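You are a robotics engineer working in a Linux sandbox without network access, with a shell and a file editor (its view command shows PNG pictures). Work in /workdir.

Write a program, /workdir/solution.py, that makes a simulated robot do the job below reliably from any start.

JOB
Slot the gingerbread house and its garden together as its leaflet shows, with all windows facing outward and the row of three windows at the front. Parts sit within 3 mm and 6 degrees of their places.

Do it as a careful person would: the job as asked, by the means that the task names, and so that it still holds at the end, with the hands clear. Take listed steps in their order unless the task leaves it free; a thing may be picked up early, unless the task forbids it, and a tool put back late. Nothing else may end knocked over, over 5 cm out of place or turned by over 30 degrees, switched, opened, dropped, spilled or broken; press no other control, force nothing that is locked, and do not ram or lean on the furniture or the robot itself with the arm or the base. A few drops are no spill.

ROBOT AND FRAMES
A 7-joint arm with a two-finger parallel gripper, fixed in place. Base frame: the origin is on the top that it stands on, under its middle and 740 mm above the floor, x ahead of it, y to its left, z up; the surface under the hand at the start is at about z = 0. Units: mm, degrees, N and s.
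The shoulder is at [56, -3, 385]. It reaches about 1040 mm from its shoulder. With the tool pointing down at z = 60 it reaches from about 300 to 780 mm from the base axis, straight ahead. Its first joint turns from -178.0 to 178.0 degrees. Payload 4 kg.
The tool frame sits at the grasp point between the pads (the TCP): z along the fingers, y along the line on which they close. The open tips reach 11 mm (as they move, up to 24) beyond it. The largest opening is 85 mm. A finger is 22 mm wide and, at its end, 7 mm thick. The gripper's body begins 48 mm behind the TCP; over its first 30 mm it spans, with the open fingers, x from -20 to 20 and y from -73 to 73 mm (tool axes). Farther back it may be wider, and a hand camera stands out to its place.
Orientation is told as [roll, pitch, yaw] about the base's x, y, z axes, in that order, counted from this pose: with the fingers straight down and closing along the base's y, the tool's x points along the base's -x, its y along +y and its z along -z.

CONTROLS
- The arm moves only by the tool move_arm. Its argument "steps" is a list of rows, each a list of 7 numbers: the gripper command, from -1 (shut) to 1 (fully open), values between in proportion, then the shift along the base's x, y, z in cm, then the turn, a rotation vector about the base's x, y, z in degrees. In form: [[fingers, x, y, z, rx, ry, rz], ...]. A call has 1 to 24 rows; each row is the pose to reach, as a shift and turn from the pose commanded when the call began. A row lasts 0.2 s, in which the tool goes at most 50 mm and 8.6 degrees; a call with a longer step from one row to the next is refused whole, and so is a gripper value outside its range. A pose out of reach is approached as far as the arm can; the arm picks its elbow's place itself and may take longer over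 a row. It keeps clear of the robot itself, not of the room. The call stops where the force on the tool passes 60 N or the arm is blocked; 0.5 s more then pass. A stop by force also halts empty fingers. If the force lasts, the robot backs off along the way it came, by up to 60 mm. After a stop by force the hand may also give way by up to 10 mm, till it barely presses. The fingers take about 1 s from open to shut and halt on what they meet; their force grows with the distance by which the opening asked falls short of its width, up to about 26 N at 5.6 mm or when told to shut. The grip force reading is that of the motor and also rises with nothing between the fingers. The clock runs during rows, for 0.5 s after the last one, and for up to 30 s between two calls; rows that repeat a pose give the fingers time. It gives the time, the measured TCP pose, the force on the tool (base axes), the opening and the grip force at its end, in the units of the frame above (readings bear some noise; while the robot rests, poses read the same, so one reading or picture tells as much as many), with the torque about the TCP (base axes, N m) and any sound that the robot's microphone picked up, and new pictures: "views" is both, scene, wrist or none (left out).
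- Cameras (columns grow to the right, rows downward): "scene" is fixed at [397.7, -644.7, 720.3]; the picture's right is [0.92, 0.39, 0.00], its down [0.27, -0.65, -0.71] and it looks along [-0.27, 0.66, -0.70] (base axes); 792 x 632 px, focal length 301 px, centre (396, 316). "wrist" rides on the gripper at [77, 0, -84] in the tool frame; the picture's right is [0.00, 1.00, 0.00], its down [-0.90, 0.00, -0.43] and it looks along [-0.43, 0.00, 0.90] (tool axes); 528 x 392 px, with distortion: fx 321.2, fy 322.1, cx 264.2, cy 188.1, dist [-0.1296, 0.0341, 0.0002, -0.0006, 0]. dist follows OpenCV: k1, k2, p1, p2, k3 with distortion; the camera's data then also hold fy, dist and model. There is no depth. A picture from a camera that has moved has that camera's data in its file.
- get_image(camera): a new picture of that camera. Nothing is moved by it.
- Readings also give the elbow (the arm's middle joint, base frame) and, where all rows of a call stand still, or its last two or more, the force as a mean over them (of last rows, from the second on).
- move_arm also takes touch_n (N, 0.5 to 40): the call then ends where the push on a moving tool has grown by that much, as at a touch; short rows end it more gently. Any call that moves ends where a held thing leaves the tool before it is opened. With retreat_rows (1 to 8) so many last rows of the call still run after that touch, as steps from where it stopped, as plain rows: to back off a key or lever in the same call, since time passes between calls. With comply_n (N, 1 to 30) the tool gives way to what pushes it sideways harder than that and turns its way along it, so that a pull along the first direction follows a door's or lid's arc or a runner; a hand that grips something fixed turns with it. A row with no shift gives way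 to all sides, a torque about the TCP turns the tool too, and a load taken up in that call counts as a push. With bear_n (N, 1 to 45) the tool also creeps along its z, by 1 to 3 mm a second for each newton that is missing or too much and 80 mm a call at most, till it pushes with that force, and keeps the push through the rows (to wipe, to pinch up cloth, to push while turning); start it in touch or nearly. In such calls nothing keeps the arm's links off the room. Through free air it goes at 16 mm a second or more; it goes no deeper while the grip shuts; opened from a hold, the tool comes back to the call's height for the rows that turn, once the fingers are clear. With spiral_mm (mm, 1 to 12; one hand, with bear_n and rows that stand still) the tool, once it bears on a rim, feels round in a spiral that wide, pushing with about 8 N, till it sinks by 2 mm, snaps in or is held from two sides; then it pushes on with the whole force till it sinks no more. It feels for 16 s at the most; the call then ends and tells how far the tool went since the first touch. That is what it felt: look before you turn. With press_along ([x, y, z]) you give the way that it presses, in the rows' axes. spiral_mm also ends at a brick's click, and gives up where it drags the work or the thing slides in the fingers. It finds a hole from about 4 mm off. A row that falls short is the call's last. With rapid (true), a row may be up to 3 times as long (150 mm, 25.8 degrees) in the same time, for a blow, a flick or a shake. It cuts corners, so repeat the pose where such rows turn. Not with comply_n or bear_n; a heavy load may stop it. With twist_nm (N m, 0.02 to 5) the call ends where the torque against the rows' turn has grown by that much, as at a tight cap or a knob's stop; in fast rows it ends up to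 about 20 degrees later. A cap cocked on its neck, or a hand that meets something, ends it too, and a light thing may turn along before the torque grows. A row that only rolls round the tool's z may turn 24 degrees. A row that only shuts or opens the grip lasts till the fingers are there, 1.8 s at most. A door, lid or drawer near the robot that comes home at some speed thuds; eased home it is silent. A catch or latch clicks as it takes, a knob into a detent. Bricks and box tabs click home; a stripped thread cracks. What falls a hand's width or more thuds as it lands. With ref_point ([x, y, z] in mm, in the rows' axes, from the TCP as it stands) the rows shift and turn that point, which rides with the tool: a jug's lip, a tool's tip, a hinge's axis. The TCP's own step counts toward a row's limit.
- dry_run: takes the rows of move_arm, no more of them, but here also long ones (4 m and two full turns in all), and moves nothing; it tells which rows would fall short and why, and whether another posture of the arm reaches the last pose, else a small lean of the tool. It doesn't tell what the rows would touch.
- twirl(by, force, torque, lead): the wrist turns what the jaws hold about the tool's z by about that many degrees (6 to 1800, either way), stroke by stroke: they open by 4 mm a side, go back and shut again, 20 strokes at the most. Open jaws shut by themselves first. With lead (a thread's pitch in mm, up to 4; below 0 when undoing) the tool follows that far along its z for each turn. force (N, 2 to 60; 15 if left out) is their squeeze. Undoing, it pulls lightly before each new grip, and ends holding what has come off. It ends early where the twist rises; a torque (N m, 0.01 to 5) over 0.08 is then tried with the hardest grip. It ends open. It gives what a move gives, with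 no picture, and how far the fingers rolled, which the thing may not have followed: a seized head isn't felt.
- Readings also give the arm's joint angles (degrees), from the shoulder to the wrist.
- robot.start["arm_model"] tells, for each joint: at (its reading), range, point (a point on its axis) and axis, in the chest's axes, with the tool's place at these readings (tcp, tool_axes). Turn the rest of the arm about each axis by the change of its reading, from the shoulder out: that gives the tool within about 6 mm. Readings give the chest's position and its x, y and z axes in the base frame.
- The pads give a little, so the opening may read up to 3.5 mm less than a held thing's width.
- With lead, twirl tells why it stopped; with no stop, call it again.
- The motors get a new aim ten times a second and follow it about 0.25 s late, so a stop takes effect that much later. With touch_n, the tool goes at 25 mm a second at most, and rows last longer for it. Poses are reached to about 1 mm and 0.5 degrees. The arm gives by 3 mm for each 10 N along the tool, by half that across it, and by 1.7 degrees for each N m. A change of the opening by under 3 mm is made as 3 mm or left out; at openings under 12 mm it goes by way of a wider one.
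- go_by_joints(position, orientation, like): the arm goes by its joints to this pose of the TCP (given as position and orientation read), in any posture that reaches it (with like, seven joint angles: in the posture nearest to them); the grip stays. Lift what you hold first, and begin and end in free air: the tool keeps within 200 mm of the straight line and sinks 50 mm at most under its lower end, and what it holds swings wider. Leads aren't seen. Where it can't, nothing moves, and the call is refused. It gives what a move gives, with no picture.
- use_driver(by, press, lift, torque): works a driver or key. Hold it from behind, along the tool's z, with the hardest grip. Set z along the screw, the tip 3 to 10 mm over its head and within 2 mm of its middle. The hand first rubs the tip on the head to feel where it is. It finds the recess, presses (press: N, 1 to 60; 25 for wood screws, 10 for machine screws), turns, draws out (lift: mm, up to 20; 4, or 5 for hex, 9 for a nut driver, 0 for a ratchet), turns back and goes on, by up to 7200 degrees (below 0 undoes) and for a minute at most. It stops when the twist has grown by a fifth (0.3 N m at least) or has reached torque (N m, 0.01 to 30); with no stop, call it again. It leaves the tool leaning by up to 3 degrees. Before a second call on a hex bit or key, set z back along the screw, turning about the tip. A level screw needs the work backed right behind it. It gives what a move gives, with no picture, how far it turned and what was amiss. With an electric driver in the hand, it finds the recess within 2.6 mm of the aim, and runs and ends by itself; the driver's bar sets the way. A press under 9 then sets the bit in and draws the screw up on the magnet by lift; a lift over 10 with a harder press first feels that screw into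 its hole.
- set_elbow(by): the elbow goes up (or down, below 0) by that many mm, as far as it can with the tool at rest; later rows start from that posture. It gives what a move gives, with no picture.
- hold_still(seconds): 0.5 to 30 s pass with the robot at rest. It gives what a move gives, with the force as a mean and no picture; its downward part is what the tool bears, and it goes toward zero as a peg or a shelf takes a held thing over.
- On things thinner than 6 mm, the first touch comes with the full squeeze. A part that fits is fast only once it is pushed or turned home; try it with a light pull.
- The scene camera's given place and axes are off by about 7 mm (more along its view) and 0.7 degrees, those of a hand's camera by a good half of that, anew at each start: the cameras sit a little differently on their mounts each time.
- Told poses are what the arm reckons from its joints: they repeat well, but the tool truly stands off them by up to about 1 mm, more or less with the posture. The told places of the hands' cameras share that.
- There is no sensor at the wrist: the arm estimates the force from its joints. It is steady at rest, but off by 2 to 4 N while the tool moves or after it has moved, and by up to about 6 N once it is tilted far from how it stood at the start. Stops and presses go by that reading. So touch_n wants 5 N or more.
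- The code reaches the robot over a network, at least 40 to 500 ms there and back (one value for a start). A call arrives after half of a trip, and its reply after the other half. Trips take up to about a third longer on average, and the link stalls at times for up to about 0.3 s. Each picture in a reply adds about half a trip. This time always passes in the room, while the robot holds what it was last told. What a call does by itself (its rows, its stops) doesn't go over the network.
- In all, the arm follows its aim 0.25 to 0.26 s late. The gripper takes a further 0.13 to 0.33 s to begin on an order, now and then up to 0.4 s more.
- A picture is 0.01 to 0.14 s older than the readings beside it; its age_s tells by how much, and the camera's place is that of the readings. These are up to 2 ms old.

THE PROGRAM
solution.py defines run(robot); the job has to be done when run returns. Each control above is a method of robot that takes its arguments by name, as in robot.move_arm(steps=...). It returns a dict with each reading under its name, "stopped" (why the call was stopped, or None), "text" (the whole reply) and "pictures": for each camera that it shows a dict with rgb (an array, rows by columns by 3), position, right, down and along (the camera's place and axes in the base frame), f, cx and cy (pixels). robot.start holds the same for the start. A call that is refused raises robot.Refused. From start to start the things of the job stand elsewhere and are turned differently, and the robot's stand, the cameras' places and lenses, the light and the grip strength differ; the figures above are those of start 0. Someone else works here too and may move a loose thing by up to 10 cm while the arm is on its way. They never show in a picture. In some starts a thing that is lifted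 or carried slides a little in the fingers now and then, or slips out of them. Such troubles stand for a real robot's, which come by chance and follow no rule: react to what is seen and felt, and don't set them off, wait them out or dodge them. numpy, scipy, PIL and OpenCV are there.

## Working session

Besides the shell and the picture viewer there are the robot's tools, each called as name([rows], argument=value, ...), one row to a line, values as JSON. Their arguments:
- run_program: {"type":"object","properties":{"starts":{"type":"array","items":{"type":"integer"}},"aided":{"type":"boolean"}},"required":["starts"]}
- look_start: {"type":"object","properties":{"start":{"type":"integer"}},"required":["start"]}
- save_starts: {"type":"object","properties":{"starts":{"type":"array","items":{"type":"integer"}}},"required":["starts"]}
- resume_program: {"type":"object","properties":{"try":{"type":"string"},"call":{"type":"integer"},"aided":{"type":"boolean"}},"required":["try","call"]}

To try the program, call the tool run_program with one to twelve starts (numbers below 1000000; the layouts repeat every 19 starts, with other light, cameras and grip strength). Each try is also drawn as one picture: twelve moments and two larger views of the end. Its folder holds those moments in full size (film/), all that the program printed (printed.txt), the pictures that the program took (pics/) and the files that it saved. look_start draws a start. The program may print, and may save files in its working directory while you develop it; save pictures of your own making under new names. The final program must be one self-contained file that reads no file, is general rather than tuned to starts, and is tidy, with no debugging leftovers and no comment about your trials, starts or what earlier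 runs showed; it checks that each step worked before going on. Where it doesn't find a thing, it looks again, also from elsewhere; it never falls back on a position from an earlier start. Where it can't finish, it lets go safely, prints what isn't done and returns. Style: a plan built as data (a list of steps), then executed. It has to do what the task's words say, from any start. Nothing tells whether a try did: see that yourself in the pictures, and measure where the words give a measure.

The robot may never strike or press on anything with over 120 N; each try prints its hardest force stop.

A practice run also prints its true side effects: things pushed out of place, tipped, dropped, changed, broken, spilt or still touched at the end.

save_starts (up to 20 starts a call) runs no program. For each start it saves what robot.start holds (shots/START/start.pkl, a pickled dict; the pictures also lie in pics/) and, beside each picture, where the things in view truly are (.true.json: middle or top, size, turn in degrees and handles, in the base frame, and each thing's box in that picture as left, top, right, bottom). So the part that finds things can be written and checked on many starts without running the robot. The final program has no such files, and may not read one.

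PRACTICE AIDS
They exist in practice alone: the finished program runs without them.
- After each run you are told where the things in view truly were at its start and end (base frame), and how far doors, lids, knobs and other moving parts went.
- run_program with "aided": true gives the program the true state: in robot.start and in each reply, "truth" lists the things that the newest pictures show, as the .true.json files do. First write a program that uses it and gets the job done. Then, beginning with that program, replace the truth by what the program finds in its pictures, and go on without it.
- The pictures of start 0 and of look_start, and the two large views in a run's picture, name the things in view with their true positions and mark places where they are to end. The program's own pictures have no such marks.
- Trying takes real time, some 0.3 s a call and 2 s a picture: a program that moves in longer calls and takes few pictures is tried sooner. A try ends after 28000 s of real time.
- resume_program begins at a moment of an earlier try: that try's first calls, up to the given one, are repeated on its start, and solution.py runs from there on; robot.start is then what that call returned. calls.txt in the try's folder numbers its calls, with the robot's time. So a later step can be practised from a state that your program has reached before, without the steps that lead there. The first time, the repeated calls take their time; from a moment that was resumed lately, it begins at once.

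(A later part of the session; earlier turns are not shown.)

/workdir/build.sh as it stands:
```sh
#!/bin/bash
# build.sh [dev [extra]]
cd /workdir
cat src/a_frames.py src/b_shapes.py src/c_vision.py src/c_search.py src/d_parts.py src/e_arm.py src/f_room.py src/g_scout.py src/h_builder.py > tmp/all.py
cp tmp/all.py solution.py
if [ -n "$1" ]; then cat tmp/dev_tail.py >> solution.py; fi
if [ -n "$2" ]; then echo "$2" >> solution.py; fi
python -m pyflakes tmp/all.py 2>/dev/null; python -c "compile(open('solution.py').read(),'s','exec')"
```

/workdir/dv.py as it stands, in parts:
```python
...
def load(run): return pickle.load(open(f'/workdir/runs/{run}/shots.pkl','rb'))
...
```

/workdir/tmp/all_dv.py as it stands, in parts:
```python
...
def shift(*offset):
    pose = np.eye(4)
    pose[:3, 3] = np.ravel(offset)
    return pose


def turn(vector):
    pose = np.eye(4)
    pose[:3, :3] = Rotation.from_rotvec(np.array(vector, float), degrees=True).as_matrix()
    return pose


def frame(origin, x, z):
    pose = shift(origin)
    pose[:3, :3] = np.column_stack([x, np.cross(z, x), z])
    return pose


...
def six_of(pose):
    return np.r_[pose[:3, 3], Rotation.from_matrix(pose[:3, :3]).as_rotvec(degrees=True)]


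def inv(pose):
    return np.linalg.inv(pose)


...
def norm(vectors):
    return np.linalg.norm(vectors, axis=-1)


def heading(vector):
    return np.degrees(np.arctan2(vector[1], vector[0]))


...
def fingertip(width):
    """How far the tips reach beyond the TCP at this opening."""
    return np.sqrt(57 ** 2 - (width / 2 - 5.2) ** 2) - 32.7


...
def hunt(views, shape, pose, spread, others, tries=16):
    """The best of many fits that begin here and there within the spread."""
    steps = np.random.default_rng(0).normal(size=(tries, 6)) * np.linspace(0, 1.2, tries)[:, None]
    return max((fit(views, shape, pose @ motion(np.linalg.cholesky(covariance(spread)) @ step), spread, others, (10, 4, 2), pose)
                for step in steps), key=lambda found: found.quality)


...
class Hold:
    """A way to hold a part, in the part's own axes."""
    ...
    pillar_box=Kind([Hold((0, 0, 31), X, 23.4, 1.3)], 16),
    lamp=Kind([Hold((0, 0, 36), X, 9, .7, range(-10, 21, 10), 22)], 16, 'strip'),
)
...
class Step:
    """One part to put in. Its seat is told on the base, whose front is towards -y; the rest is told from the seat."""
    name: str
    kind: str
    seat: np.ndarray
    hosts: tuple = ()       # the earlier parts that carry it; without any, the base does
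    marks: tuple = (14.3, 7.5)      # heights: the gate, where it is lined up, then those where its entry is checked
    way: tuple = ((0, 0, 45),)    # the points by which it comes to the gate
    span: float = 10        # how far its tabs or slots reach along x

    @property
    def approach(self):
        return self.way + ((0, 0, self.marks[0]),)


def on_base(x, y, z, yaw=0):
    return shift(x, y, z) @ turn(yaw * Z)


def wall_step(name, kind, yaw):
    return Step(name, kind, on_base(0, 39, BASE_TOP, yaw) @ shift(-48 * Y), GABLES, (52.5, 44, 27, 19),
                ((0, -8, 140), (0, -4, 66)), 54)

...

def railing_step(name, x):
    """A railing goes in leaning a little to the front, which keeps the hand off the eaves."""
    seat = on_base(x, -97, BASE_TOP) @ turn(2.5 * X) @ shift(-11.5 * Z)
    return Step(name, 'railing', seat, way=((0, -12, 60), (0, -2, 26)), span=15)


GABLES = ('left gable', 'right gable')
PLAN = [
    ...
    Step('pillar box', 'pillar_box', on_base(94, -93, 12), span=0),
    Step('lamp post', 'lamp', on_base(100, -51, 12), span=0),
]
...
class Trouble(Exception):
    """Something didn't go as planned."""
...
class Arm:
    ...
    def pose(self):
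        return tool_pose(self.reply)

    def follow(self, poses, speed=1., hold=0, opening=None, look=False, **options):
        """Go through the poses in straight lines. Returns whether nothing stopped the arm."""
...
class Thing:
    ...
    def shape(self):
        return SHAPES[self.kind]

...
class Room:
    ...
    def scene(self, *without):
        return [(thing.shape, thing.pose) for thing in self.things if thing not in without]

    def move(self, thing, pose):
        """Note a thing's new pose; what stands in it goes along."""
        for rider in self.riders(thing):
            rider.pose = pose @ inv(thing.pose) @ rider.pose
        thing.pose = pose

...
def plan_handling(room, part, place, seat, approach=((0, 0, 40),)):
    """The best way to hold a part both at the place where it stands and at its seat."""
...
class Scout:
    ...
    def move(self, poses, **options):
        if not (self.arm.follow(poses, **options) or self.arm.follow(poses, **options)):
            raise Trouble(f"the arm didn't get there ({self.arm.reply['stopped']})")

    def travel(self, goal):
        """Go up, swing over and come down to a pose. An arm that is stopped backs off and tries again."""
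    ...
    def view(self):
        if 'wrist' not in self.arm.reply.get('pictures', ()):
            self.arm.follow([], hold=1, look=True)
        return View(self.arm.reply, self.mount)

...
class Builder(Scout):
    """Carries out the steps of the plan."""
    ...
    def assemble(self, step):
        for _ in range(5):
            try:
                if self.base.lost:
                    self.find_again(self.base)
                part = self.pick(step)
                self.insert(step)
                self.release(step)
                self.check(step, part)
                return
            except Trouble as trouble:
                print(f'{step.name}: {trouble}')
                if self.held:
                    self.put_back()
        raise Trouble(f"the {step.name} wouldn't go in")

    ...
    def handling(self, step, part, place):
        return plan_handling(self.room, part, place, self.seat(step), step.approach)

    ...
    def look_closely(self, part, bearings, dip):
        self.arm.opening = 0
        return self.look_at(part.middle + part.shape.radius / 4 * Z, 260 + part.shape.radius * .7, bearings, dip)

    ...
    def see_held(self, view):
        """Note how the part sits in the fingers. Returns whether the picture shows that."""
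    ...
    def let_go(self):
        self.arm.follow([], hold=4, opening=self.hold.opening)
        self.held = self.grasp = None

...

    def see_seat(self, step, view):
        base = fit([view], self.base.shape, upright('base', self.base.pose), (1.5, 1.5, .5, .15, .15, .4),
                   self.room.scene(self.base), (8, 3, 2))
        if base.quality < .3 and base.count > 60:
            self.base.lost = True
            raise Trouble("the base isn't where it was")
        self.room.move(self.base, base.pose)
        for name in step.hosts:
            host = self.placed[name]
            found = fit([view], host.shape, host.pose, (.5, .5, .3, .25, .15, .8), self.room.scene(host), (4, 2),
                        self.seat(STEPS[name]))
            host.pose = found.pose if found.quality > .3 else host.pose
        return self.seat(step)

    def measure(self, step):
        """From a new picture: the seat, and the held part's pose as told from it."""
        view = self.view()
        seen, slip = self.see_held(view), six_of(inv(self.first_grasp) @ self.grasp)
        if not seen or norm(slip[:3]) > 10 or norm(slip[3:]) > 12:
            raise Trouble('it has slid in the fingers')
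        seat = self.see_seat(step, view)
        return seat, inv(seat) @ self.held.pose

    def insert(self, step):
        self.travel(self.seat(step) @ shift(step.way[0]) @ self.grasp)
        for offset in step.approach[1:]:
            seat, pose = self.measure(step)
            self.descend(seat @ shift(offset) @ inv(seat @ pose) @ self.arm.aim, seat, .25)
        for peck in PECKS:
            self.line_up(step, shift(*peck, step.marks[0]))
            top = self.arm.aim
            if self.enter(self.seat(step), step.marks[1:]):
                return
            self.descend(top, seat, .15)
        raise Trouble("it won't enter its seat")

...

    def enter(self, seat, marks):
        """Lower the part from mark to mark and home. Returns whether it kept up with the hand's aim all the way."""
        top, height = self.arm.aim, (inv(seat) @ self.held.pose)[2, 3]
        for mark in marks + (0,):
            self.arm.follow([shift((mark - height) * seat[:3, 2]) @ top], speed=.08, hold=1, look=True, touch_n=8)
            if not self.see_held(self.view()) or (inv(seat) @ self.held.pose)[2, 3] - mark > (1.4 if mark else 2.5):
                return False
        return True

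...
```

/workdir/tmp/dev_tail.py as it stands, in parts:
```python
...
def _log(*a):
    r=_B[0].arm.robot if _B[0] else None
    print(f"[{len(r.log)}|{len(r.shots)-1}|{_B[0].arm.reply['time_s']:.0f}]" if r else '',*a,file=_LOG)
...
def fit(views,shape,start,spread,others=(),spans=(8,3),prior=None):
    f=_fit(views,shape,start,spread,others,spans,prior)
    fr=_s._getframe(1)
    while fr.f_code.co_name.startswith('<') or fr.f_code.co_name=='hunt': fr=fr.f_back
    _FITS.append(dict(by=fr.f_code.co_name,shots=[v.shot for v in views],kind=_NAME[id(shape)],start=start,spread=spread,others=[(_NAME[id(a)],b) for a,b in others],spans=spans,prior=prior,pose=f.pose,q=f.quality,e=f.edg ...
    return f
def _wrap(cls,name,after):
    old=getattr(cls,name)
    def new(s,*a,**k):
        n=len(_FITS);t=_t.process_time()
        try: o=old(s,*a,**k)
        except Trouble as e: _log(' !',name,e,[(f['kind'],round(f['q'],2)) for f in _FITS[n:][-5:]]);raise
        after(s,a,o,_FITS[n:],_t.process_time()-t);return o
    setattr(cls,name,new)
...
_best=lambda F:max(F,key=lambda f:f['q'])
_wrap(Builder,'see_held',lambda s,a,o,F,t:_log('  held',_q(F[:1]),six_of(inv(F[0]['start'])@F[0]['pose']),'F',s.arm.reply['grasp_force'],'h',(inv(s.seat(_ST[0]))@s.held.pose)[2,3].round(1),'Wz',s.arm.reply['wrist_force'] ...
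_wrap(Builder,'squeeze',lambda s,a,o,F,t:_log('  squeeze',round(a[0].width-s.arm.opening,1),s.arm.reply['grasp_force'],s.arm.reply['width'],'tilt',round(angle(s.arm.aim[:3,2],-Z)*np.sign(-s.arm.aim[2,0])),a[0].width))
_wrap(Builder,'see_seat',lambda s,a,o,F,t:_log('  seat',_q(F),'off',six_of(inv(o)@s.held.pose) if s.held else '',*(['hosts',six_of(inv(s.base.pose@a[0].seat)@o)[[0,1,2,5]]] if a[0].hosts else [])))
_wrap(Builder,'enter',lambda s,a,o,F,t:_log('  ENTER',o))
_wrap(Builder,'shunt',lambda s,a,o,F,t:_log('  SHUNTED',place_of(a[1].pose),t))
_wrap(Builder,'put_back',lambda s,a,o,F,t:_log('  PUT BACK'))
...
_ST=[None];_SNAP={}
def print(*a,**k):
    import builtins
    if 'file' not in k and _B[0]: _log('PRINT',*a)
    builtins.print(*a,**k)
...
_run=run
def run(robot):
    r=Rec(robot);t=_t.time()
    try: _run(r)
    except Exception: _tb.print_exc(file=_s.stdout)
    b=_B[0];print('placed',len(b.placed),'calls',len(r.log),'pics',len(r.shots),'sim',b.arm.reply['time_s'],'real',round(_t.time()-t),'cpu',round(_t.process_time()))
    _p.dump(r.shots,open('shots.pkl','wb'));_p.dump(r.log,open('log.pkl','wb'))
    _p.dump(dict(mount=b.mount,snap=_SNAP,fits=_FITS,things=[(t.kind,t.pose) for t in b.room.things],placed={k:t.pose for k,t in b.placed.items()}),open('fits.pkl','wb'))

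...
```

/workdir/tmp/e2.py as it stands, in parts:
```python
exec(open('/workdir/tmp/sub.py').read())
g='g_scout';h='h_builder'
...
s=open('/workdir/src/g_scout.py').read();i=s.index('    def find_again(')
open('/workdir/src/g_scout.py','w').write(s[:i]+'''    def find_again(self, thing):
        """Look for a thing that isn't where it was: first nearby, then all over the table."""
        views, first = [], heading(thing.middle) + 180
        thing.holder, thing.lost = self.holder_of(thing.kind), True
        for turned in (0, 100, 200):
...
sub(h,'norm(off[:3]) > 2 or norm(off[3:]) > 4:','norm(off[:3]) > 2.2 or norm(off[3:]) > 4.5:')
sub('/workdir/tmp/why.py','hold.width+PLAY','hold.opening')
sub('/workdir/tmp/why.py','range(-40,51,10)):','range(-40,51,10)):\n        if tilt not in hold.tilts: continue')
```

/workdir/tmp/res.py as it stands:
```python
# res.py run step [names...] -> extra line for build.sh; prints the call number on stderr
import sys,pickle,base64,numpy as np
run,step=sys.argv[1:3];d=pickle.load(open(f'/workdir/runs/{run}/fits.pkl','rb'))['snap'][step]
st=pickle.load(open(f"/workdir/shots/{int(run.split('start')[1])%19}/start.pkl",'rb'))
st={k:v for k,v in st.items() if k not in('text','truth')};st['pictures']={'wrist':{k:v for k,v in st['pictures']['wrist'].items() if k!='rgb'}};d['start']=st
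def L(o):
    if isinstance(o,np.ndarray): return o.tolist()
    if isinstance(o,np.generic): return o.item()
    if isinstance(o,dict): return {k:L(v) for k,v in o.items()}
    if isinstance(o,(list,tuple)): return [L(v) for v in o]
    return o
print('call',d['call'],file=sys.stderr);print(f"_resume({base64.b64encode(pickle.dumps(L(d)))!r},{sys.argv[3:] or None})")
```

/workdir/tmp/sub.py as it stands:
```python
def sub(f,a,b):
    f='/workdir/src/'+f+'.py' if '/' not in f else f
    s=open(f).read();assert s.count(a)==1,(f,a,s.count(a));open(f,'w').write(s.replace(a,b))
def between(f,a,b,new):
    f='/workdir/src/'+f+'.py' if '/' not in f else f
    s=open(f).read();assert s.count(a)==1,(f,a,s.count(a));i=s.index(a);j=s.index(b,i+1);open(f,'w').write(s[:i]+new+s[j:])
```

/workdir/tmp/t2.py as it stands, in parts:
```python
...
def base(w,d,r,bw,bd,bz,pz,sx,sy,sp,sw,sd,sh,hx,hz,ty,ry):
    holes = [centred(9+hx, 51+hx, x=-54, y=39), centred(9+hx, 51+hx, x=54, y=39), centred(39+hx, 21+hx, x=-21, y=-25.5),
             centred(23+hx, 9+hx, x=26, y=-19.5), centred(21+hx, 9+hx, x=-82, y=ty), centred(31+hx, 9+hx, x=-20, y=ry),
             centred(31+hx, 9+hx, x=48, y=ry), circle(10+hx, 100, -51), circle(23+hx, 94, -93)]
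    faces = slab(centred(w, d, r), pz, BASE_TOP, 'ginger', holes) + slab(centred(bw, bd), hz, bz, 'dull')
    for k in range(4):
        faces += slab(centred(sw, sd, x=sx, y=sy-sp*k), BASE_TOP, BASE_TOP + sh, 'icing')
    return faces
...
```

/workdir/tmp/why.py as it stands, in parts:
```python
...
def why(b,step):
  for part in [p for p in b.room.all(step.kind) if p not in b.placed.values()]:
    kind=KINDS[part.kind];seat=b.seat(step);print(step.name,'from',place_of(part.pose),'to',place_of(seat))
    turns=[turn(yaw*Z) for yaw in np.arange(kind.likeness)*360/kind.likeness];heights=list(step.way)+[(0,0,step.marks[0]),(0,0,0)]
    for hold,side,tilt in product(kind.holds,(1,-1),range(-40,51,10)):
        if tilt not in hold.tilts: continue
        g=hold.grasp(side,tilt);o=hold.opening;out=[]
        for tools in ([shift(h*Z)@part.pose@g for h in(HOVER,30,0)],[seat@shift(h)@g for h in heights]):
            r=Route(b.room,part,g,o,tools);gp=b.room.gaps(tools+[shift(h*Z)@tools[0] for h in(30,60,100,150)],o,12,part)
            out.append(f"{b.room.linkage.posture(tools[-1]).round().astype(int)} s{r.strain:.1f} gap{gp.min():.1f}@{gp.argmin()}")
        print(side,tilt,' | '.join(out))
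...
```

```bash
cd /workdir; python - <<'EOF'
exec(open('/workdir/tmp/sub.py').read())
sub('d_parts',"Hold((0, 0, 36), X, 9, .7, range(-10, 21, 10), 22)","Hold((0, 0, 28), X, 9, .8, range(35, 46, 5), 22)")
EOF
cat > tmp/x1.py <<'EOF'
_ck=Builder.check
def _ck2(s,step,part):
    try: _ck(s,step,part)
    except Trouble as e: _log('CHECK',e)
    for k in range(3):
        s.arm.robot.hold_still(seconds=10);s.arm.follow([],hold=1,look=True);v=s.view();seat=s.see_seat(step,v)
        f=fit([v],part.shape,part.pose,(.4,.4,3,2,2,1.5),s.room.scene(part),(6,3,2),seat);_log('WATCH',round(f.quality,2),six_of(inv(seat)@f.pose))
    s.placed[step.name]=part
Builder.check=_ck2
EOF
./build.sh dev "$(cat tmp/x1.py; python tmp/res.py 020_start14 'lamp post')"
```

```text
call 151
```

resume_program(try="020_start14", call=151, aided=true)

```text
start 14: the program ran to its end; ended at 2256 s after 658 calls; force stops 0; side effects: none; picture: runs/021_start14/film.png
truly, at the start (base frame, mm): gingerbread base middle [331.0, 289.0, 12.0], turned 86.0 degrees; gingerbread gable middle [256.0, -133.0, 95.0], turned 83.0 degrees; gingerbread gable middle [275.0, 22.0, 95.0], turned 83.0 degrees; gingerbread front wall middle [350.0, -147.0, 60.0], turned 83.0 degrees; gingerbread back wall middle [369.0, 12.0, 60.0], turned 83.0 degrees; gingerbread roof middle [356.0, 524.0, 14.0], turned 94.0 degrees; chimney stack middle [484.0, 484.0, 15.0], turned 70.0 degrees; wafer chimney pot middle [313.0, 633.0, 15.0], turned 104.0 degrees; biscuit railing middle [511.0, -186.0, 24.0], turned 83.0 degrees; gingerbread roof middle [216.0, 560.0, 14.0], turned 88.0 degrees; chimney stack middle [533.0, 286.0, 15.0], turned 1.0 degrees; wafer chimney pot middle [462.0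, 626.0, 15.0], turned 105.0 degrees; biscuit railing middle [523.0, -87.0, 24.0], turned 83.0 degrees; iced biscuit door middle [535.0, 12.0, 39.0], turned 83.0 degrees; gingerbread bay window middle [495.0, 696.0, 28.0], turned 17.0 degrees; tree trunk biscuit middle [442.0, -133.0, 43.0], turned 83.0 degrees
truly, at the end (base frame, mm): gingerbread base middle [331.0, 289.0, 12.0], turned 86.0 degrees; gingerbread gable middle [287.0, 239.0, 102.0], turned 176.0 degrees; gingerbread gable middle [295.0, 346.0, 102.0], turned -4.0 degrees; gingerbread front wall middle [339.0, 289.0, 79.0], turned 86.0 degrees; gingerbread back wall middle [243.0, 296.0, 79.0], turned -94.0 degrees; gingerbread roof middle [250.0, 296.0, 161.0], turned -94.0 degrees; chimney stack middle [295.0, 346.0, 192.0], turned 86.0 degrees; wafer chimney pot middle [294.0, 346.0, 211.0], turned 104.0 degrees; biscuit railing middle [431.0, 329.0, 31.0], turned -94.0 degrees; gingerbread roof middle [332.0, 289.0, 161.0], turned 86.0 degrees; chimney stack middle [287.0, 239.0, 192.0], turned -94.0 degrees; wafer chimney pot middle [287.0, 239.0, 211.0], turned 80.0 degrees; biscuit railing middle [426.0, 262.0, 31.0], turned -95.0 degrees; gingerbread bay window middle [355.0, 266.0, 40.0], turned 86.0 degrees; tree trunk biscuit middle [383.0, 202.0, 50.0], turned 86.0 degrees; tree crown biscuit middle [383.0, 203.0, 64.0], turned -4.0 degrees
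lamp post: it has slid in the fingers
lamp post: it has slid in the fingers
lamp post: it isn't where it was
lamp post: it has slid in the fingers
lamp post: a lamp is nowhere to be seen
SKIP lamp post the lamp post wouldn't go in
placed 17 calls 653 pics 298 sim 2255.6 real 2162 cpu 81
```

```bash
cd /workdir; sed -n '/choose lamp/,$p' runs/021_start14/dev.txt | grep -v "track [bsp]" | cut -c1-170 | head -60; grep "PLACED\|WATCH" runs/021_start14/dev.txt | awk 'NR%4==1' | cut -c1-110
```

```text
[457|203|1756] choose lamp post [ 276.55  722.61 -168.37] 0.2s
[461|204|1764]   track lamp0.91/52 [-0.29  0.09  0.01  0.23 -0.01  0.33]
[465|205|1782]   track lamp0.68/139 [-0.32  1.31  0.03 -0.02 -0.15 -0.46]
[466|206|1784]   track lamp0.75/135 [ 0.01  0.92  0.04 -0.53 -0.11  0.38]
[467|207|1786]   track lamp0.74/138 [ 0.03 -0.44  0.11 -0.42 -0.14 -0.14]
[468|207|1789]   squeeze 0.8 2.1 8.8 tilt 35 9
[469|208|1791]   held lamp0.89/42 [-0.11 -0.4  -0.42 -0.2  -0.24  0.06] F 2.4 h 19.3 Wz 1.6
[473|209|1803]   held lamp0.86/42 [-0.11 -0.41 -0.43 -0.21 -0.2   0.05] F 2.3 h 44.0 Wz 2.6
[473|209|1803]   seat base0.97/199 off [-0.96 -0.05 43.65 -0.54 -0.14  0.04]
[474|210|1805]   held lamp0.44/12 [-0.2   0.   -0.01 -0.    0.03  0.01] F 2.5 h 14.8 Wz 2.2 best 0.57 [-0.22  0.74 -0.06  0.39  0.03  0.02]
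[474|210|1805]   seat base0.89/246 off [-0.16 -0.03 15.12 -0.03  0.16 -0.1 ]
[475|211|1808]   held lamp0.05/1 [-0.32  0.    0.    0.    0.07  0.01] F 2.4 h 9.5 Wz 5.4 best 0.09 [-0.33  0.56 -1.22  0.09  0.09  0.03]
[475|211|1808]   ENTER False
[476|212|1811]   held lamp0.49/14 [-0.12  0.02  0.26  0.03 -0.23  0.07] F 2.3 h 15.9 Wz 2.1 best 0.57 [-0.17  0.13  0.28  0.04 -0.15  0.03]
[476|212|1811]   seat base0.85/250 off [ 0.49 -0.03 15.66 -0.09 -0.05 -0.01]
[477|213|1813]   held lamp0.37/11 [-0.14  0.02  0.26  0.03 -0.2   0.06] F 2.1 h 13.9 Wz 3.3 best 0.46 [-0.14  0.27  0.3  -0.04 -0.26  0.03]
[477|213|1813]   seat base0.88/248 off [ 0.12  0.7  13.97 -0.05 -0.03 -0.  ]
[478|214|1816]   held lamp0.05/1 [-0.3   0.    0.    0.    0.06  0.01] F 1.9 h 8.4 Wz 5.3 best 0.45 [-0.22 -0.01 -0.11 -0.42 -0.19  0.03]
[478|214|1816]   ENTER False
[479|215|1819]   held lamp0.27/12 [-0.2   0.    0.    0.    0.02  0.01] F 1.7 h 13.9 Wz 2.6 best 0.44 [-0.12  0.15  0.63 -0.15 -0.32  0.03]
[479|215|1819] PRINT lamp post: it has slid in the fingers
[484|217|1834]   held lamp0.73/41 [-0.25  0.85  0.64  0.42 -0.01  0.03] F 2.3 h 9.4 Wz 3.1
[485|218|1836]   held lamp0.83/29 [-0.06  0.01  0.4   0.04 -0.43  0.11] F 1.8 h 0.0 Wz 2.8
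[486|219|1838]   held lamp0.56/20 [-0.18 -0.   -0.   -0.   -0.06  0.03] F 1.9 h -7.7 Wz 3.2 SLID 0.8 [-0.13 -0.83 -0.2  -0.62 -0.26  0.02]
[486|219|1838]   ENTER True
[488|219|1843]   PUT BACK
[488|219|1843] choose lamp post [278.6  723.16 -78.16] 0.2s
[491|220|1848]   track lamp0.89/56 [-0.47 -2.04  0.01  0.16 -0.27 -3.  ]
[494|221|1854]   track lamp0.68/139 [ 0.19  1.1   0.02  0.32 -0.34 -0.32]
[495|222|1857]   track lamp0.73/137 [ 0.    0.55  0.21 -0.22 -0.33  0.2 ]
[496|222|1860]   squeeze 0.8 2.6 8.8 tilt 35 9
[497|223|1862]   held lamp0.85/41 [-0.24 -0.33 -0.62 -0.2   0.02  0.02] F 2.0 h 18.1 Wz 0.4
[501|224|1874]   held lamp0.83/41 [-0.23 -0.49 -0.52 -0.26 -0.03  0.03] F 1.6 h 43.6 Wz 2.2
[501|224|1874]   seat base0.98/195 off [-0.27 -0.17 43.56 -0.1   0.07 -0.04]
[502|225|1876]   held lamp0.42/13 [-0.27  0.    0.    0.    0.02  0.02] F 1.5 h 15.4 Wz 2.0 best 0.5 [-0.27  0.28  0.02  0.25  0.02  0.03]
[502|225|1876]   seat base0.86/247 off [-0.11  0.15 15.48  0.08 -0.07 -0.08]
[503|226|1879]   held lamp0.28/9 [-0.29 -0.   -0.03 -0.    0.05  0.02] F 1.9 h 11.3 Wz 3.1 SLID 0.51 [-0.3  -0.57 -2.85 -1.18  0.03  0.03]
[503|226|1879]   seat base0.85/245 off [-0.03 -0.74 11.16 -1.12  0.04  0.19]
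[504|227|1882]   held lamp0.69/18 [ 0.05  0.   -0.    0.   -0.08  0.01] F 1.8 h 14.8 Wz 1.8 best 0.69 [ 0.05  0.63  0.    0.46 -0.08  0.  ]
[504|227|1882]   seat base0.84/246 off [ 0.16  0.66 14.69 -0.21 -0.28  0.2 ]
[505|228|1884]   held lamp0.68/16 [ 0.04 -0.   -0.04 -0.01 -0.07  0.01] F 1.6 h 13.9 Wz 2.0 best 0.76 [ 0.06  0.19 -0.07  0.26 -0.12  0.  ]
[505|228|1884]   seat base0.83/247 off [-0.05 -0.1  14.05 -0.22 -0.29  0.19]
[506|229|1887]   held lamp0.14/3 [-0.1  -0.01 -0.1  -0.02  0.09 -0.01] F 1.6 h 8.1 Wz 3.1 best 0.27 [-0.06  3.63 -0.29  4.19  0.1   0.  ]
[506|229|1887]   ENTER False
[507|230|1889]   held lamp0.64/14 [ 0.05  0.   -0.03 -0.   -0.04  0.  ] F 2.0 h 13.8 Wz 3.0 best 0.5 [ 0.06  1.28 -0.05  0.78 -0.08  0.  ]
[507|230|1889]   seat base0.83/246 off [-0.39 -0.37 13.83 -0.22 -0.28  0.15]
[508|231|1892]   held lamp0.72/18 [ 0.07  0.   -0.03 -0.   -0.06  0.01] F 1.9 h 14.8 Wz 2.1
[508|231|1892]   seat base0.84/246 off [ 0.14  0.84 14.61 -0.22 -0.27  0.17]
[509|232|1894]   held lamp0.73/16 [ 0.06  0.   -0.04 -0.   -0.05  0.01] F 2.2 h 14.1 Wz 2.0
[509|232|1894]   seat base0.82/241 off [ 0.28  0.17 14.3  -0.21 -0.27  0.19]
[510|233|1897]   held lamp0.67/16 [ 0.05 -0.   -0.07 -0.01 -0.04  0.  ] F 1.6 h 14.3 Wz 1.9 best 0.66 [ 0.05  1.79 -0.84  1.68 -0.03 -0.  ]
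[510|233|1897]   seat base0.83/249 off [-0.06  0.07 14.22 -0.19 -0.27  0.18]
[511|234|1899]   held lamp0.67/18 [ 0.06  0.   -0.05 -0.01 -0.06  0.01] F 1.6 h 14.6 Wz 2.1 best 0.69 [ 0.03  2.32 -0.66  2.58 -0.   -0.  ]
[511|234|1899]   seat base0.84/248 off [-0.09  0.51 14.66 -0.2  -0.26  0.2 ]
[512|235|1902]   held lamp0.08/3 [-0.11 -0.   -0.05 -0.01  0.05 -0.  ] F 1.9 h 7.8 Wz 3.3 best 0.08 [-0.08  0.09 -0.08  0.02  0.02  0.01]
[512|235|1902]   ENTER False
[513|236|1904]   held lamp0.71/17 [ 0.2   0.   -0.    0.   -0.08  0.  ] F 2.0 h 14.6 Wz 3.1
[513|236|1904]   seat base0.82/249 off [-0.26  1.26 14.43 -0.17 -0.3   0.18]
[514|237|1907]   held lamp0.69/17 [ 0.23  0.01  0.15  0.02 -0.17  0.02] F 2.0 h 14.9 Wz 2.5 best 0.7 [ 0.19  0.54 -0.13  0.22 -0.08 -0.02]
[514|237|1907]   seat base0.83/248 off [ 0.39 -0.7  14.8  -0.21 -0.36  0.2 ]
[24|9|428] PLACED bay window bay0.92/113 [-0.34 -0.74 -1.91 -2.47 -0.1  -0.09]
[62|28|536] PLACED door door0.91/55 [-0.01 -0.12 -0.08 -0.36 -0.05  0.67]
[96|42|635] PLACED left gable gable0.86/188 [-0.32 -0.04  0.07  0.15 -0.17 -0.01]
[130|58|739] PLACED right gable gable0.81/190 [-0.21 -0.71  0.26 -0.08 -0.16 -0.01]
[168|74|852] PLACED back wall back_0.97/226 [-0.35  1.02 -0.77 -0.21  0.13  0.05]
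[207|92|969] PLACED front wall front0.74/249 [0.93 0.35 0.93 0.09 0.02 0.13]
[238|106|1081] PLACED back roof roof0.87/255 [-0.13 -0.89  0.25 -1.43  0.1  -0.06]
[270|121|1183] WATCH 0.9 [ 0.14 -0.94  1.86 -1.19  0.49 -0.01]
[297|134|1268] WATCH 0.67 [0.75 0.41 0.14 1.88 0.75 0.72]
[325|146|1353] WATCH 0.65 [0.04 0.15 0.28 0.66 0.06 0.39]
[353|158|1438] WATCH 0.88 [-0.22  0.04  0.25  0.75  0.51 -0.02]
[381|170|1524] WATCH 0.84 [-0.1   0.02  2.25  2.67  0.16 -0.13]
[417|185|1626] WATCH 0.85 [-0.12  0.33 -0.9  -0.21 -0.03  0.04]
[453|201|1731] WATCH 0.75 [ 0.21 -0.68  0.32 -1.11 -0.03  0.89]
```

```bash
cd /workdir
cat > tmp/e3.py <<'EOF'
exec(open('/workdir/tmp/sub.py').read())
d='d_parts';h='h_builder'
sub(d,"Hold((0, 0, 28), X, 9, .8, range(35, 46, 5), 22)","Hold((0, 0, 79), X, 20.5, 3.5, range(-20, 21, 10), 10)")
between(d,"    span: float = 10","def on_base",'''    span: float = 10        # how far its tabs or slots reach along x
    lean: float = 0         # how far it leans to the front as it goes in
    snug: float = 0         # if it sticks in its seat: the height below which it is in, to be pressed home from above

    @property
    def approach(self):
        return self.way + ((0, 0, self.marks[0]),)

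    @property
    def leaning(self):
        return shift(11.5 * Z) @ turn(self.lean * X) @ shift(-11.5 * Z)


''')
between(d,"def railing_step","GABLES = ",'''def railing_step(name, x):
    """A railing goes in leaning a little, which keeps the hand off the eaves."""
    return Step(name, 'railing', on_base(x, -97, 12.5), way=((0, -12, 60), (0, -2, 26)), span=15, lean=2.5)


''')
sub(d,"on_base(100, -51, 12), span=0)","on_base(100, -51, 12), span=0, snug=10)")
sub(h,'''                self.release(step)
''','''                self.release(step)
                if step.snug:
                    self.press_home(step, part)
''')
sub(h,"plan_handling(self.room, part, place, self.seat(step), step.approach)","plan_handling(self.room, part, place, self.entry(step), step.approach)")
sub(h,'''    def see_seat(self''','''    def entry(self, step):
        """Where the hand brings a part to."""
        return self.seat(step) @ step.leaning

    def see_seat(self''')
sub(h,'''if found.quality > .3 else host.pose
        return self.seat(step)
''','''if found.quality > .3 else host.pose
''')
sub(h,'''        seat = self.see_seat(step, view)
        return seat, inv(seat) @ self.held.pose''','''        self.see_seat(step, view)
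        return self.entry(step), inv(self.entry(step)) @ self.held.pose''')
sub(h,"self.travel(self.seat(step) @ shift(step.way[0])","self.travel(self.entry(step) @ shift(step.way[0])")
sub(h,"self.enter(self.seat(step), step.marks[1:])","self.enter(self.entry(step), step.marks[1:], step.snug)")
between(h,'    def enter(','def run(','''    def enter(self, seat, marks, snug=0):
        """Lower the part from mark to mark and home. Returns whether it kept up with the hand's aim all the way."""
        top, height = self.arm.aim, (inv(seat) @ self.held.pose)[2, 3]
        for mark in marks + (0,):
            self.arm.follow([shift((mark - height) * seat[:3, 2]) @ top], speed=.08, hold=1, look=True, touch_n=8)
            if not self.see_held(self.view()) or (inv(seat) @ self.held.pose)[2, 3] > max(mark + 1.4, 2.5, snug):
                return False
        return True

    def release(self, step):
        seat, home, self.held.holder = self.entry(step), self.arm.aim, self.base
        self.let_go()
        self.move([seat @ shift(offset) @ inv(seat) @ home for offset in step.way[::-1]], speed=.3)

    def press_home(self, step, part):
        """Press on a part's top with the shut fingers, a little harder each time, till it is seen to be down."""
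        hand = frame(part.shape.high[2] * Z, self.first_grasp[:3, 0], self.first_grasp[:3, 2]) @ shift(-fingertip(0) * Z)
        for beyond in (3, 4.5, 6):
            above, below = [self.seat(step) @ shift(height * Z) @ hand for height in (20, -beyond)]
            self.arm.opening = 0
            self.travel(above)
            self.arm.follow([below], speed=.08, hold=2)
            self.move([above], speed=.3)
            if self.see_placed(step, part)[2] < 1.6:
                return

    def see_placed(self, step, part):
        """How far a part is from its seat. Unless the first picture shows it there, it is seen from more sides."""
        inward = np.sign((on_base(0, 39, 0) - step.seat)[:2, 3] @ step.seat[:2, 1] + .1)
        views, off = [], None
        for aside in (0, 60, -60, 180):
            before = self.base.pose
            views.append(self.look_closely(part, [heading(inward * self.seat(step)[:3, 1]) + aside], 50))
            self.see_seat(step, views[-1])
            for earlier in views[:-1]:
                earlier.camera = self.base.pose @ inv(before) @ earlier.camera
            seat, others = self.seat(step), self.room.scene(part)
            found = fit(views, part.shape, seat, (.4, .4, 2, 2, 2, 1.5), others, (6, 3, 2))
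            if found.quality < .6:
                found = max(found, hunt(views, part.shape, seat @ shift(5 * Z), (3, 3, 6, 5, 5, 5), others),
                            key=lambda other: other.quality + .15 * (other is found))
            if found.quality > .45:
                part.pose, off = found.pose, six_of(inv(seat) @ found.pose)
                if norm(off[:3]) < 2 and norm(off[3:]) < 4:
                    break
        if off is None:
            part.lost = True
            raise Trouble("it isn't in its place")
        return off

    def check(self, step, part):
        off = self.see_placed(step, part)
        if norm(off[:3]) > 2.8 or norm(off[3:]) > 5.5:
            raise Trouble("it doesn't sit in its place")
        self.placed[step.name] = part


''')
f='/workdir/tmp/dev_tail.py'
sub(f,"six_of(inv(o)@s.held.pose) if s.held else '',*(['hosts',six_of(inv(s.base.pose@a[0].seat)@o)[[0,1,2,5]]]","six_of(inv(s.entry(a[0]))@s.held.pose) if s.held else '',*(['hosts',six_of(inv(s.base.pose@a[0].seat)@s.seat(a[0]))[[0,1,2,5]]]")
sub(f,"_wrap(Builder,'shunt'","_wrap(Builder,'see_placed',lambda s,a,o,F,t:_log('  sits',len(F[-1]['shots']),'views',o))\n_wrap(Builder,'shunt'")
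sub(f,"(inv(s.seat(_ST[0]))@s.held.pose)","(inv(s.entry(_ST[0]))@s.held.pose)")
sub('/workdir/tmp/x1.py',"v=s.view();seat=s.see_seat(step,v)","v=s.view();s.see_seat(step,v);seat=s.seat(step)")
sub('/workdir/tmp/why.py',"seat=b.seat(step);print","seat=b.entry(step);print")
EOF
python tmp/e3.py && ./build.sh dev "$(cat tmp/x1.py; python tmp/res.py 020_start14 'lamp post' 'lamp post')"
```

```text
call 151
```

resume_program(try="020_start14", call=151, aided=true)

```text
start 14: the program ran to its end; ended at 486 s after 38 calls; force stops 0; side effects: none; picture: runs/022_start14/film.png
truly, at the start (base frame, mm): gingerbread base middle [331.0, 289.0, 12.0], turned 86.0 degrees; gingerbread gable middle [256.0, -133.0, 95.0], turned 83.0 degrees; gingerbread gable middle [275.0, 22.0, 95.0], turned 83.0 degrees; gingerbread front wall middle [350.0, -147.0, 60.0], turned 83.0 degrees; gingerbread back wall middle [369.0, 12.0, 60.0], turned 83.0 degrees; gingerbread roof middle [356.0, 524.0, 14.0], turned 94.0 degrees; chimney stack middle [484.0, 484.0, 15.0], turned 70.0 degrees; wafer chimney pot middle [313.0, 633.0, 15.0], turned 104.0 degrees; biscuit railing middle [511.0, -186.0, 24.0], turned 83.0 degrees; gingerbread roof middle [216.0, 560.0, 14.0], turned 88.0 degrees; chimney stack middle [533.0, 286.0, 15.0], turned 1.0 degrees; wafer chimney pot middle [462.0, 626.0, 15.0], turned 105.0 degrees; biscuit railing middle [523.0, -87.0, 24.0], turned 83.0 degrees; iced biscuit door middle [535.0, 12.0, 39.0], turned 83.0 degrees; gingerbread bay window middle [495.0, 696.0, 28.0], turned 17.0 degrees; tree trunk biscuit middle [442.0, -133.0, 43.0], turned 83.0 degrees
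truly, at the end (base frame, mm): gingerbread base middle [331.0, 289.0, 12.0], turned 86.0 degrees; gingerbread gable middle [256.0, -133.0, 95.0], turned 83.0 degrees; gingerbread gable middle [275.0, 22.0, 95.0], turned 83.0 degrees; gingerbread front wall middle [350.0, -147.0, 60.0], turned 83.0 degrees; gingerbread back wall middle [369.0, 12.0, 60.0], turned 83.0 degrees; gingerbread roof middle [356.0, 524.0, 14.0], turned 94.0 degrees; chimney stack middle [484.0, 484.0, 15.0], turned 70.0 degrees; wafer chimney pot middle [313.0, 633.0, 15.0], turned 104.0 degrees; biscuit railing middle [431.0, 330.0, 31.0], turned -94.0 degrees; gingerbread roof middle [216.0, 560.0, 14.0], turned 88.0 degrees; chimney stack middle [533.0, 286.0, 15.0], turned 1.0 degrees; wafer chimney pot middle [462.0, 626.0, 15.0], turned 105.0 degrees; biscuit railing middle [426.0, 262.0, 31.0], turned -95.0 degrees; iced biscuit door middle [535.0, 12.0, 39.0], turned 83.0 degrees; gingerbread bay window middle [495.0, 696.0, 28.0], turned 17.0 degrees; tree trunk biscuit middle [442.0, -133.0, 43.0], turned 83.0 degrees
placed 4 calls 38 pics 16 sim 485.5 real 113 cpu 4
```

```bash
cd /workdir; grep -v "track [bsp]" runs/022_start14/dev.txt | cut -c1-150; python - <<'EOF'
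import pickle
L=pickle.load(open('/workdir/runs/022_start14/log.pkl','rb'))
for i,(n,k,o) in enumerate(L):
    if 16<i<30: print(i,n,len(k.get('steps',[])),o['position'],o['wrist_force'],o['width'])
EOF
```

```text
[0|-1|377] choose lamp post [ 276.55  722.61 -168.37] 0.0s
[3|0|386]   track lamp0.89/54 [-0.55 -0.21  0.01  0.23  0.01  2.96]
[7|1|400]   track lamp0.86/50 [-0.82  1.38  0.26  0.72  0.3   0.36]
[8|2|402]   track lamp0.90/96 [ 0.01 -0.11  0.41  0.61  0.28  0.61]
[9|2|405]   squeeze 3.5 4.8 19.2 tilt -9 20.5
[10|3|407]   held lamp0.82/81 [ 0.3  -1.38  0.17 -0.75 -0.32  0.03] F 4.4 h 18.6 Wz 1.5
[14|4|415]   held lamp0.81/80 [-0.01 -0.93  0.09 -0.49 -0.13  0.13] F 5.1 h 44.8 Wz 2.2
[14|4|415]   seat base0.97/382 off [-0.56 -0.9  45.28 -0.34 -0.21  0.45]
[15|5|418]   held lamp0.81/80 [-0.05 -0.88  0.1  -0.45 -0.11  0.06] F 4.4 h 14.8 Wz 1.3
[15|5|418]   seat base0.97/390 off [ 0.81  0.02 14.29 -0.3  -0.19 -0.09]
[16|6|420]   held lamp0.81/79 [-0.02 -0.84  0.09 -0.43 -0.13 -0.01] F 4.6 h 14.6 Wz 1.9
[16|6|420]   seat base0.93/381 off [ 0.03 -0.32 14.75 -0.28 -0.24 -0.16]
[17|7|422]   held lamp0.81/79 [-0.1  -0.77  0.08 -0.39 -0.07 -0.  ] F 4.2 h 13.8 Wz 2.0
[17|7|422]   seat base0.95/390 off [ 0.04 -0.21 13.82 -0.17 -0.19 -0.16]
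[18|8|424]   held lamp0.73/75 [-0.51 -0.19  0.04 -0.05  0.17  0.07] F 4.8 h 8.0 Wz 3.7
[19|9|426]   held lamp0.76/74 [-0.75 -0.    0.11  0.05  0.31  0.  ] F 5.2 h 3.0 Wz 6.5
[19|9|426]   ENTER True
[29|11|444]   seat base0.80/455 off 
[29|11|444]   sits 1 views [-0.11 -0.02 -0.16 -0.15 -0.07 -0.59]
[32|12|448]   seat base0.82/458 off 
[32|12|448]   sits 1 views [-0.01  0.08  0.1   0.08 -0.09 -0.32]
[32|12|448] PLACED lamp post lamp0.65/52 [-0.01  0.08  0.1   0.08 -0.09 -0.32]
[34|13|461]   seat base0.83/460 off 
[34|13|461] WATCH 0.71 [-0.05  0.04 -0.02  0.03 -0.06 -0.45]
[36|14|473]   seat base0.82/459 off 
[36|14|473] WATCH 0.71 [-0.07  0.03  0.09  0.04 -0.02 -0.54]
[38|15|486]   seat base0.82/460 off 
[38|15|486] WATCH 0.72 [-0.08  0.03 -0.04  0.01 -0.04 -0.43]
[38|15|486] PRINT placed 4 calls 38 pics 16 sim 485.5 real 113 cpu 4
17 move_arm 3 [384.8, 383.9, 124.7] [0.5, -0.8, 3.7] 19.2
18 move_arm 4 [384.8, 383.6, 119.6] [0.2, -0.2, 6.5] 19.2
19 move_arm 4 [384.5, 383.5, 119.5] [0.3, -0.5, 2.0] 30.4
20 move_arm 4 [385.0, 383.4, 162.1] [0.2, -0.6, 0.4] 30.4
21 move_arm 1 [384.3, 383.2, 186.3] [-0.3, -0.9, 0.4] 0.0
22 go_by_joints 0 [384.3, 383.2, 186.1] [-0.3, -0.9, 0.4] 0.0
23 move_arm 2 [384.4, 383.2, 156.0] [0.1, -0.3, 1.9] 0.0
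24 move_arm 9 [385.1, 384.3, 135.3] [0.6, -0.7, 6.3] 0.0
25 move_arm 2 [384.7, 383.7, 155.8] [0.4, 0.1, 0.9] 0.0
26 move_arm 1 [385.2, 382.9, 186.2] [-0.3, 0.0, 1.4] 0.0
27 go_by_joints 0 [485.7, 375.8, 246.8] [-0.1, -1.6, 0.3] 0.0
28 move_arm 2 [485.5, 375.8, 246.6] [-0.1, -1.6, 0.3] 0.0
29 move_arm 1 [485.5, 375.8, 246.6] [-0.2, -1.6, 0.3] 0.0
```

```bash
cd /workdir; cp -r src tmp/src_ctx8a; ./build.sh dev
```

```text
(no output)
```

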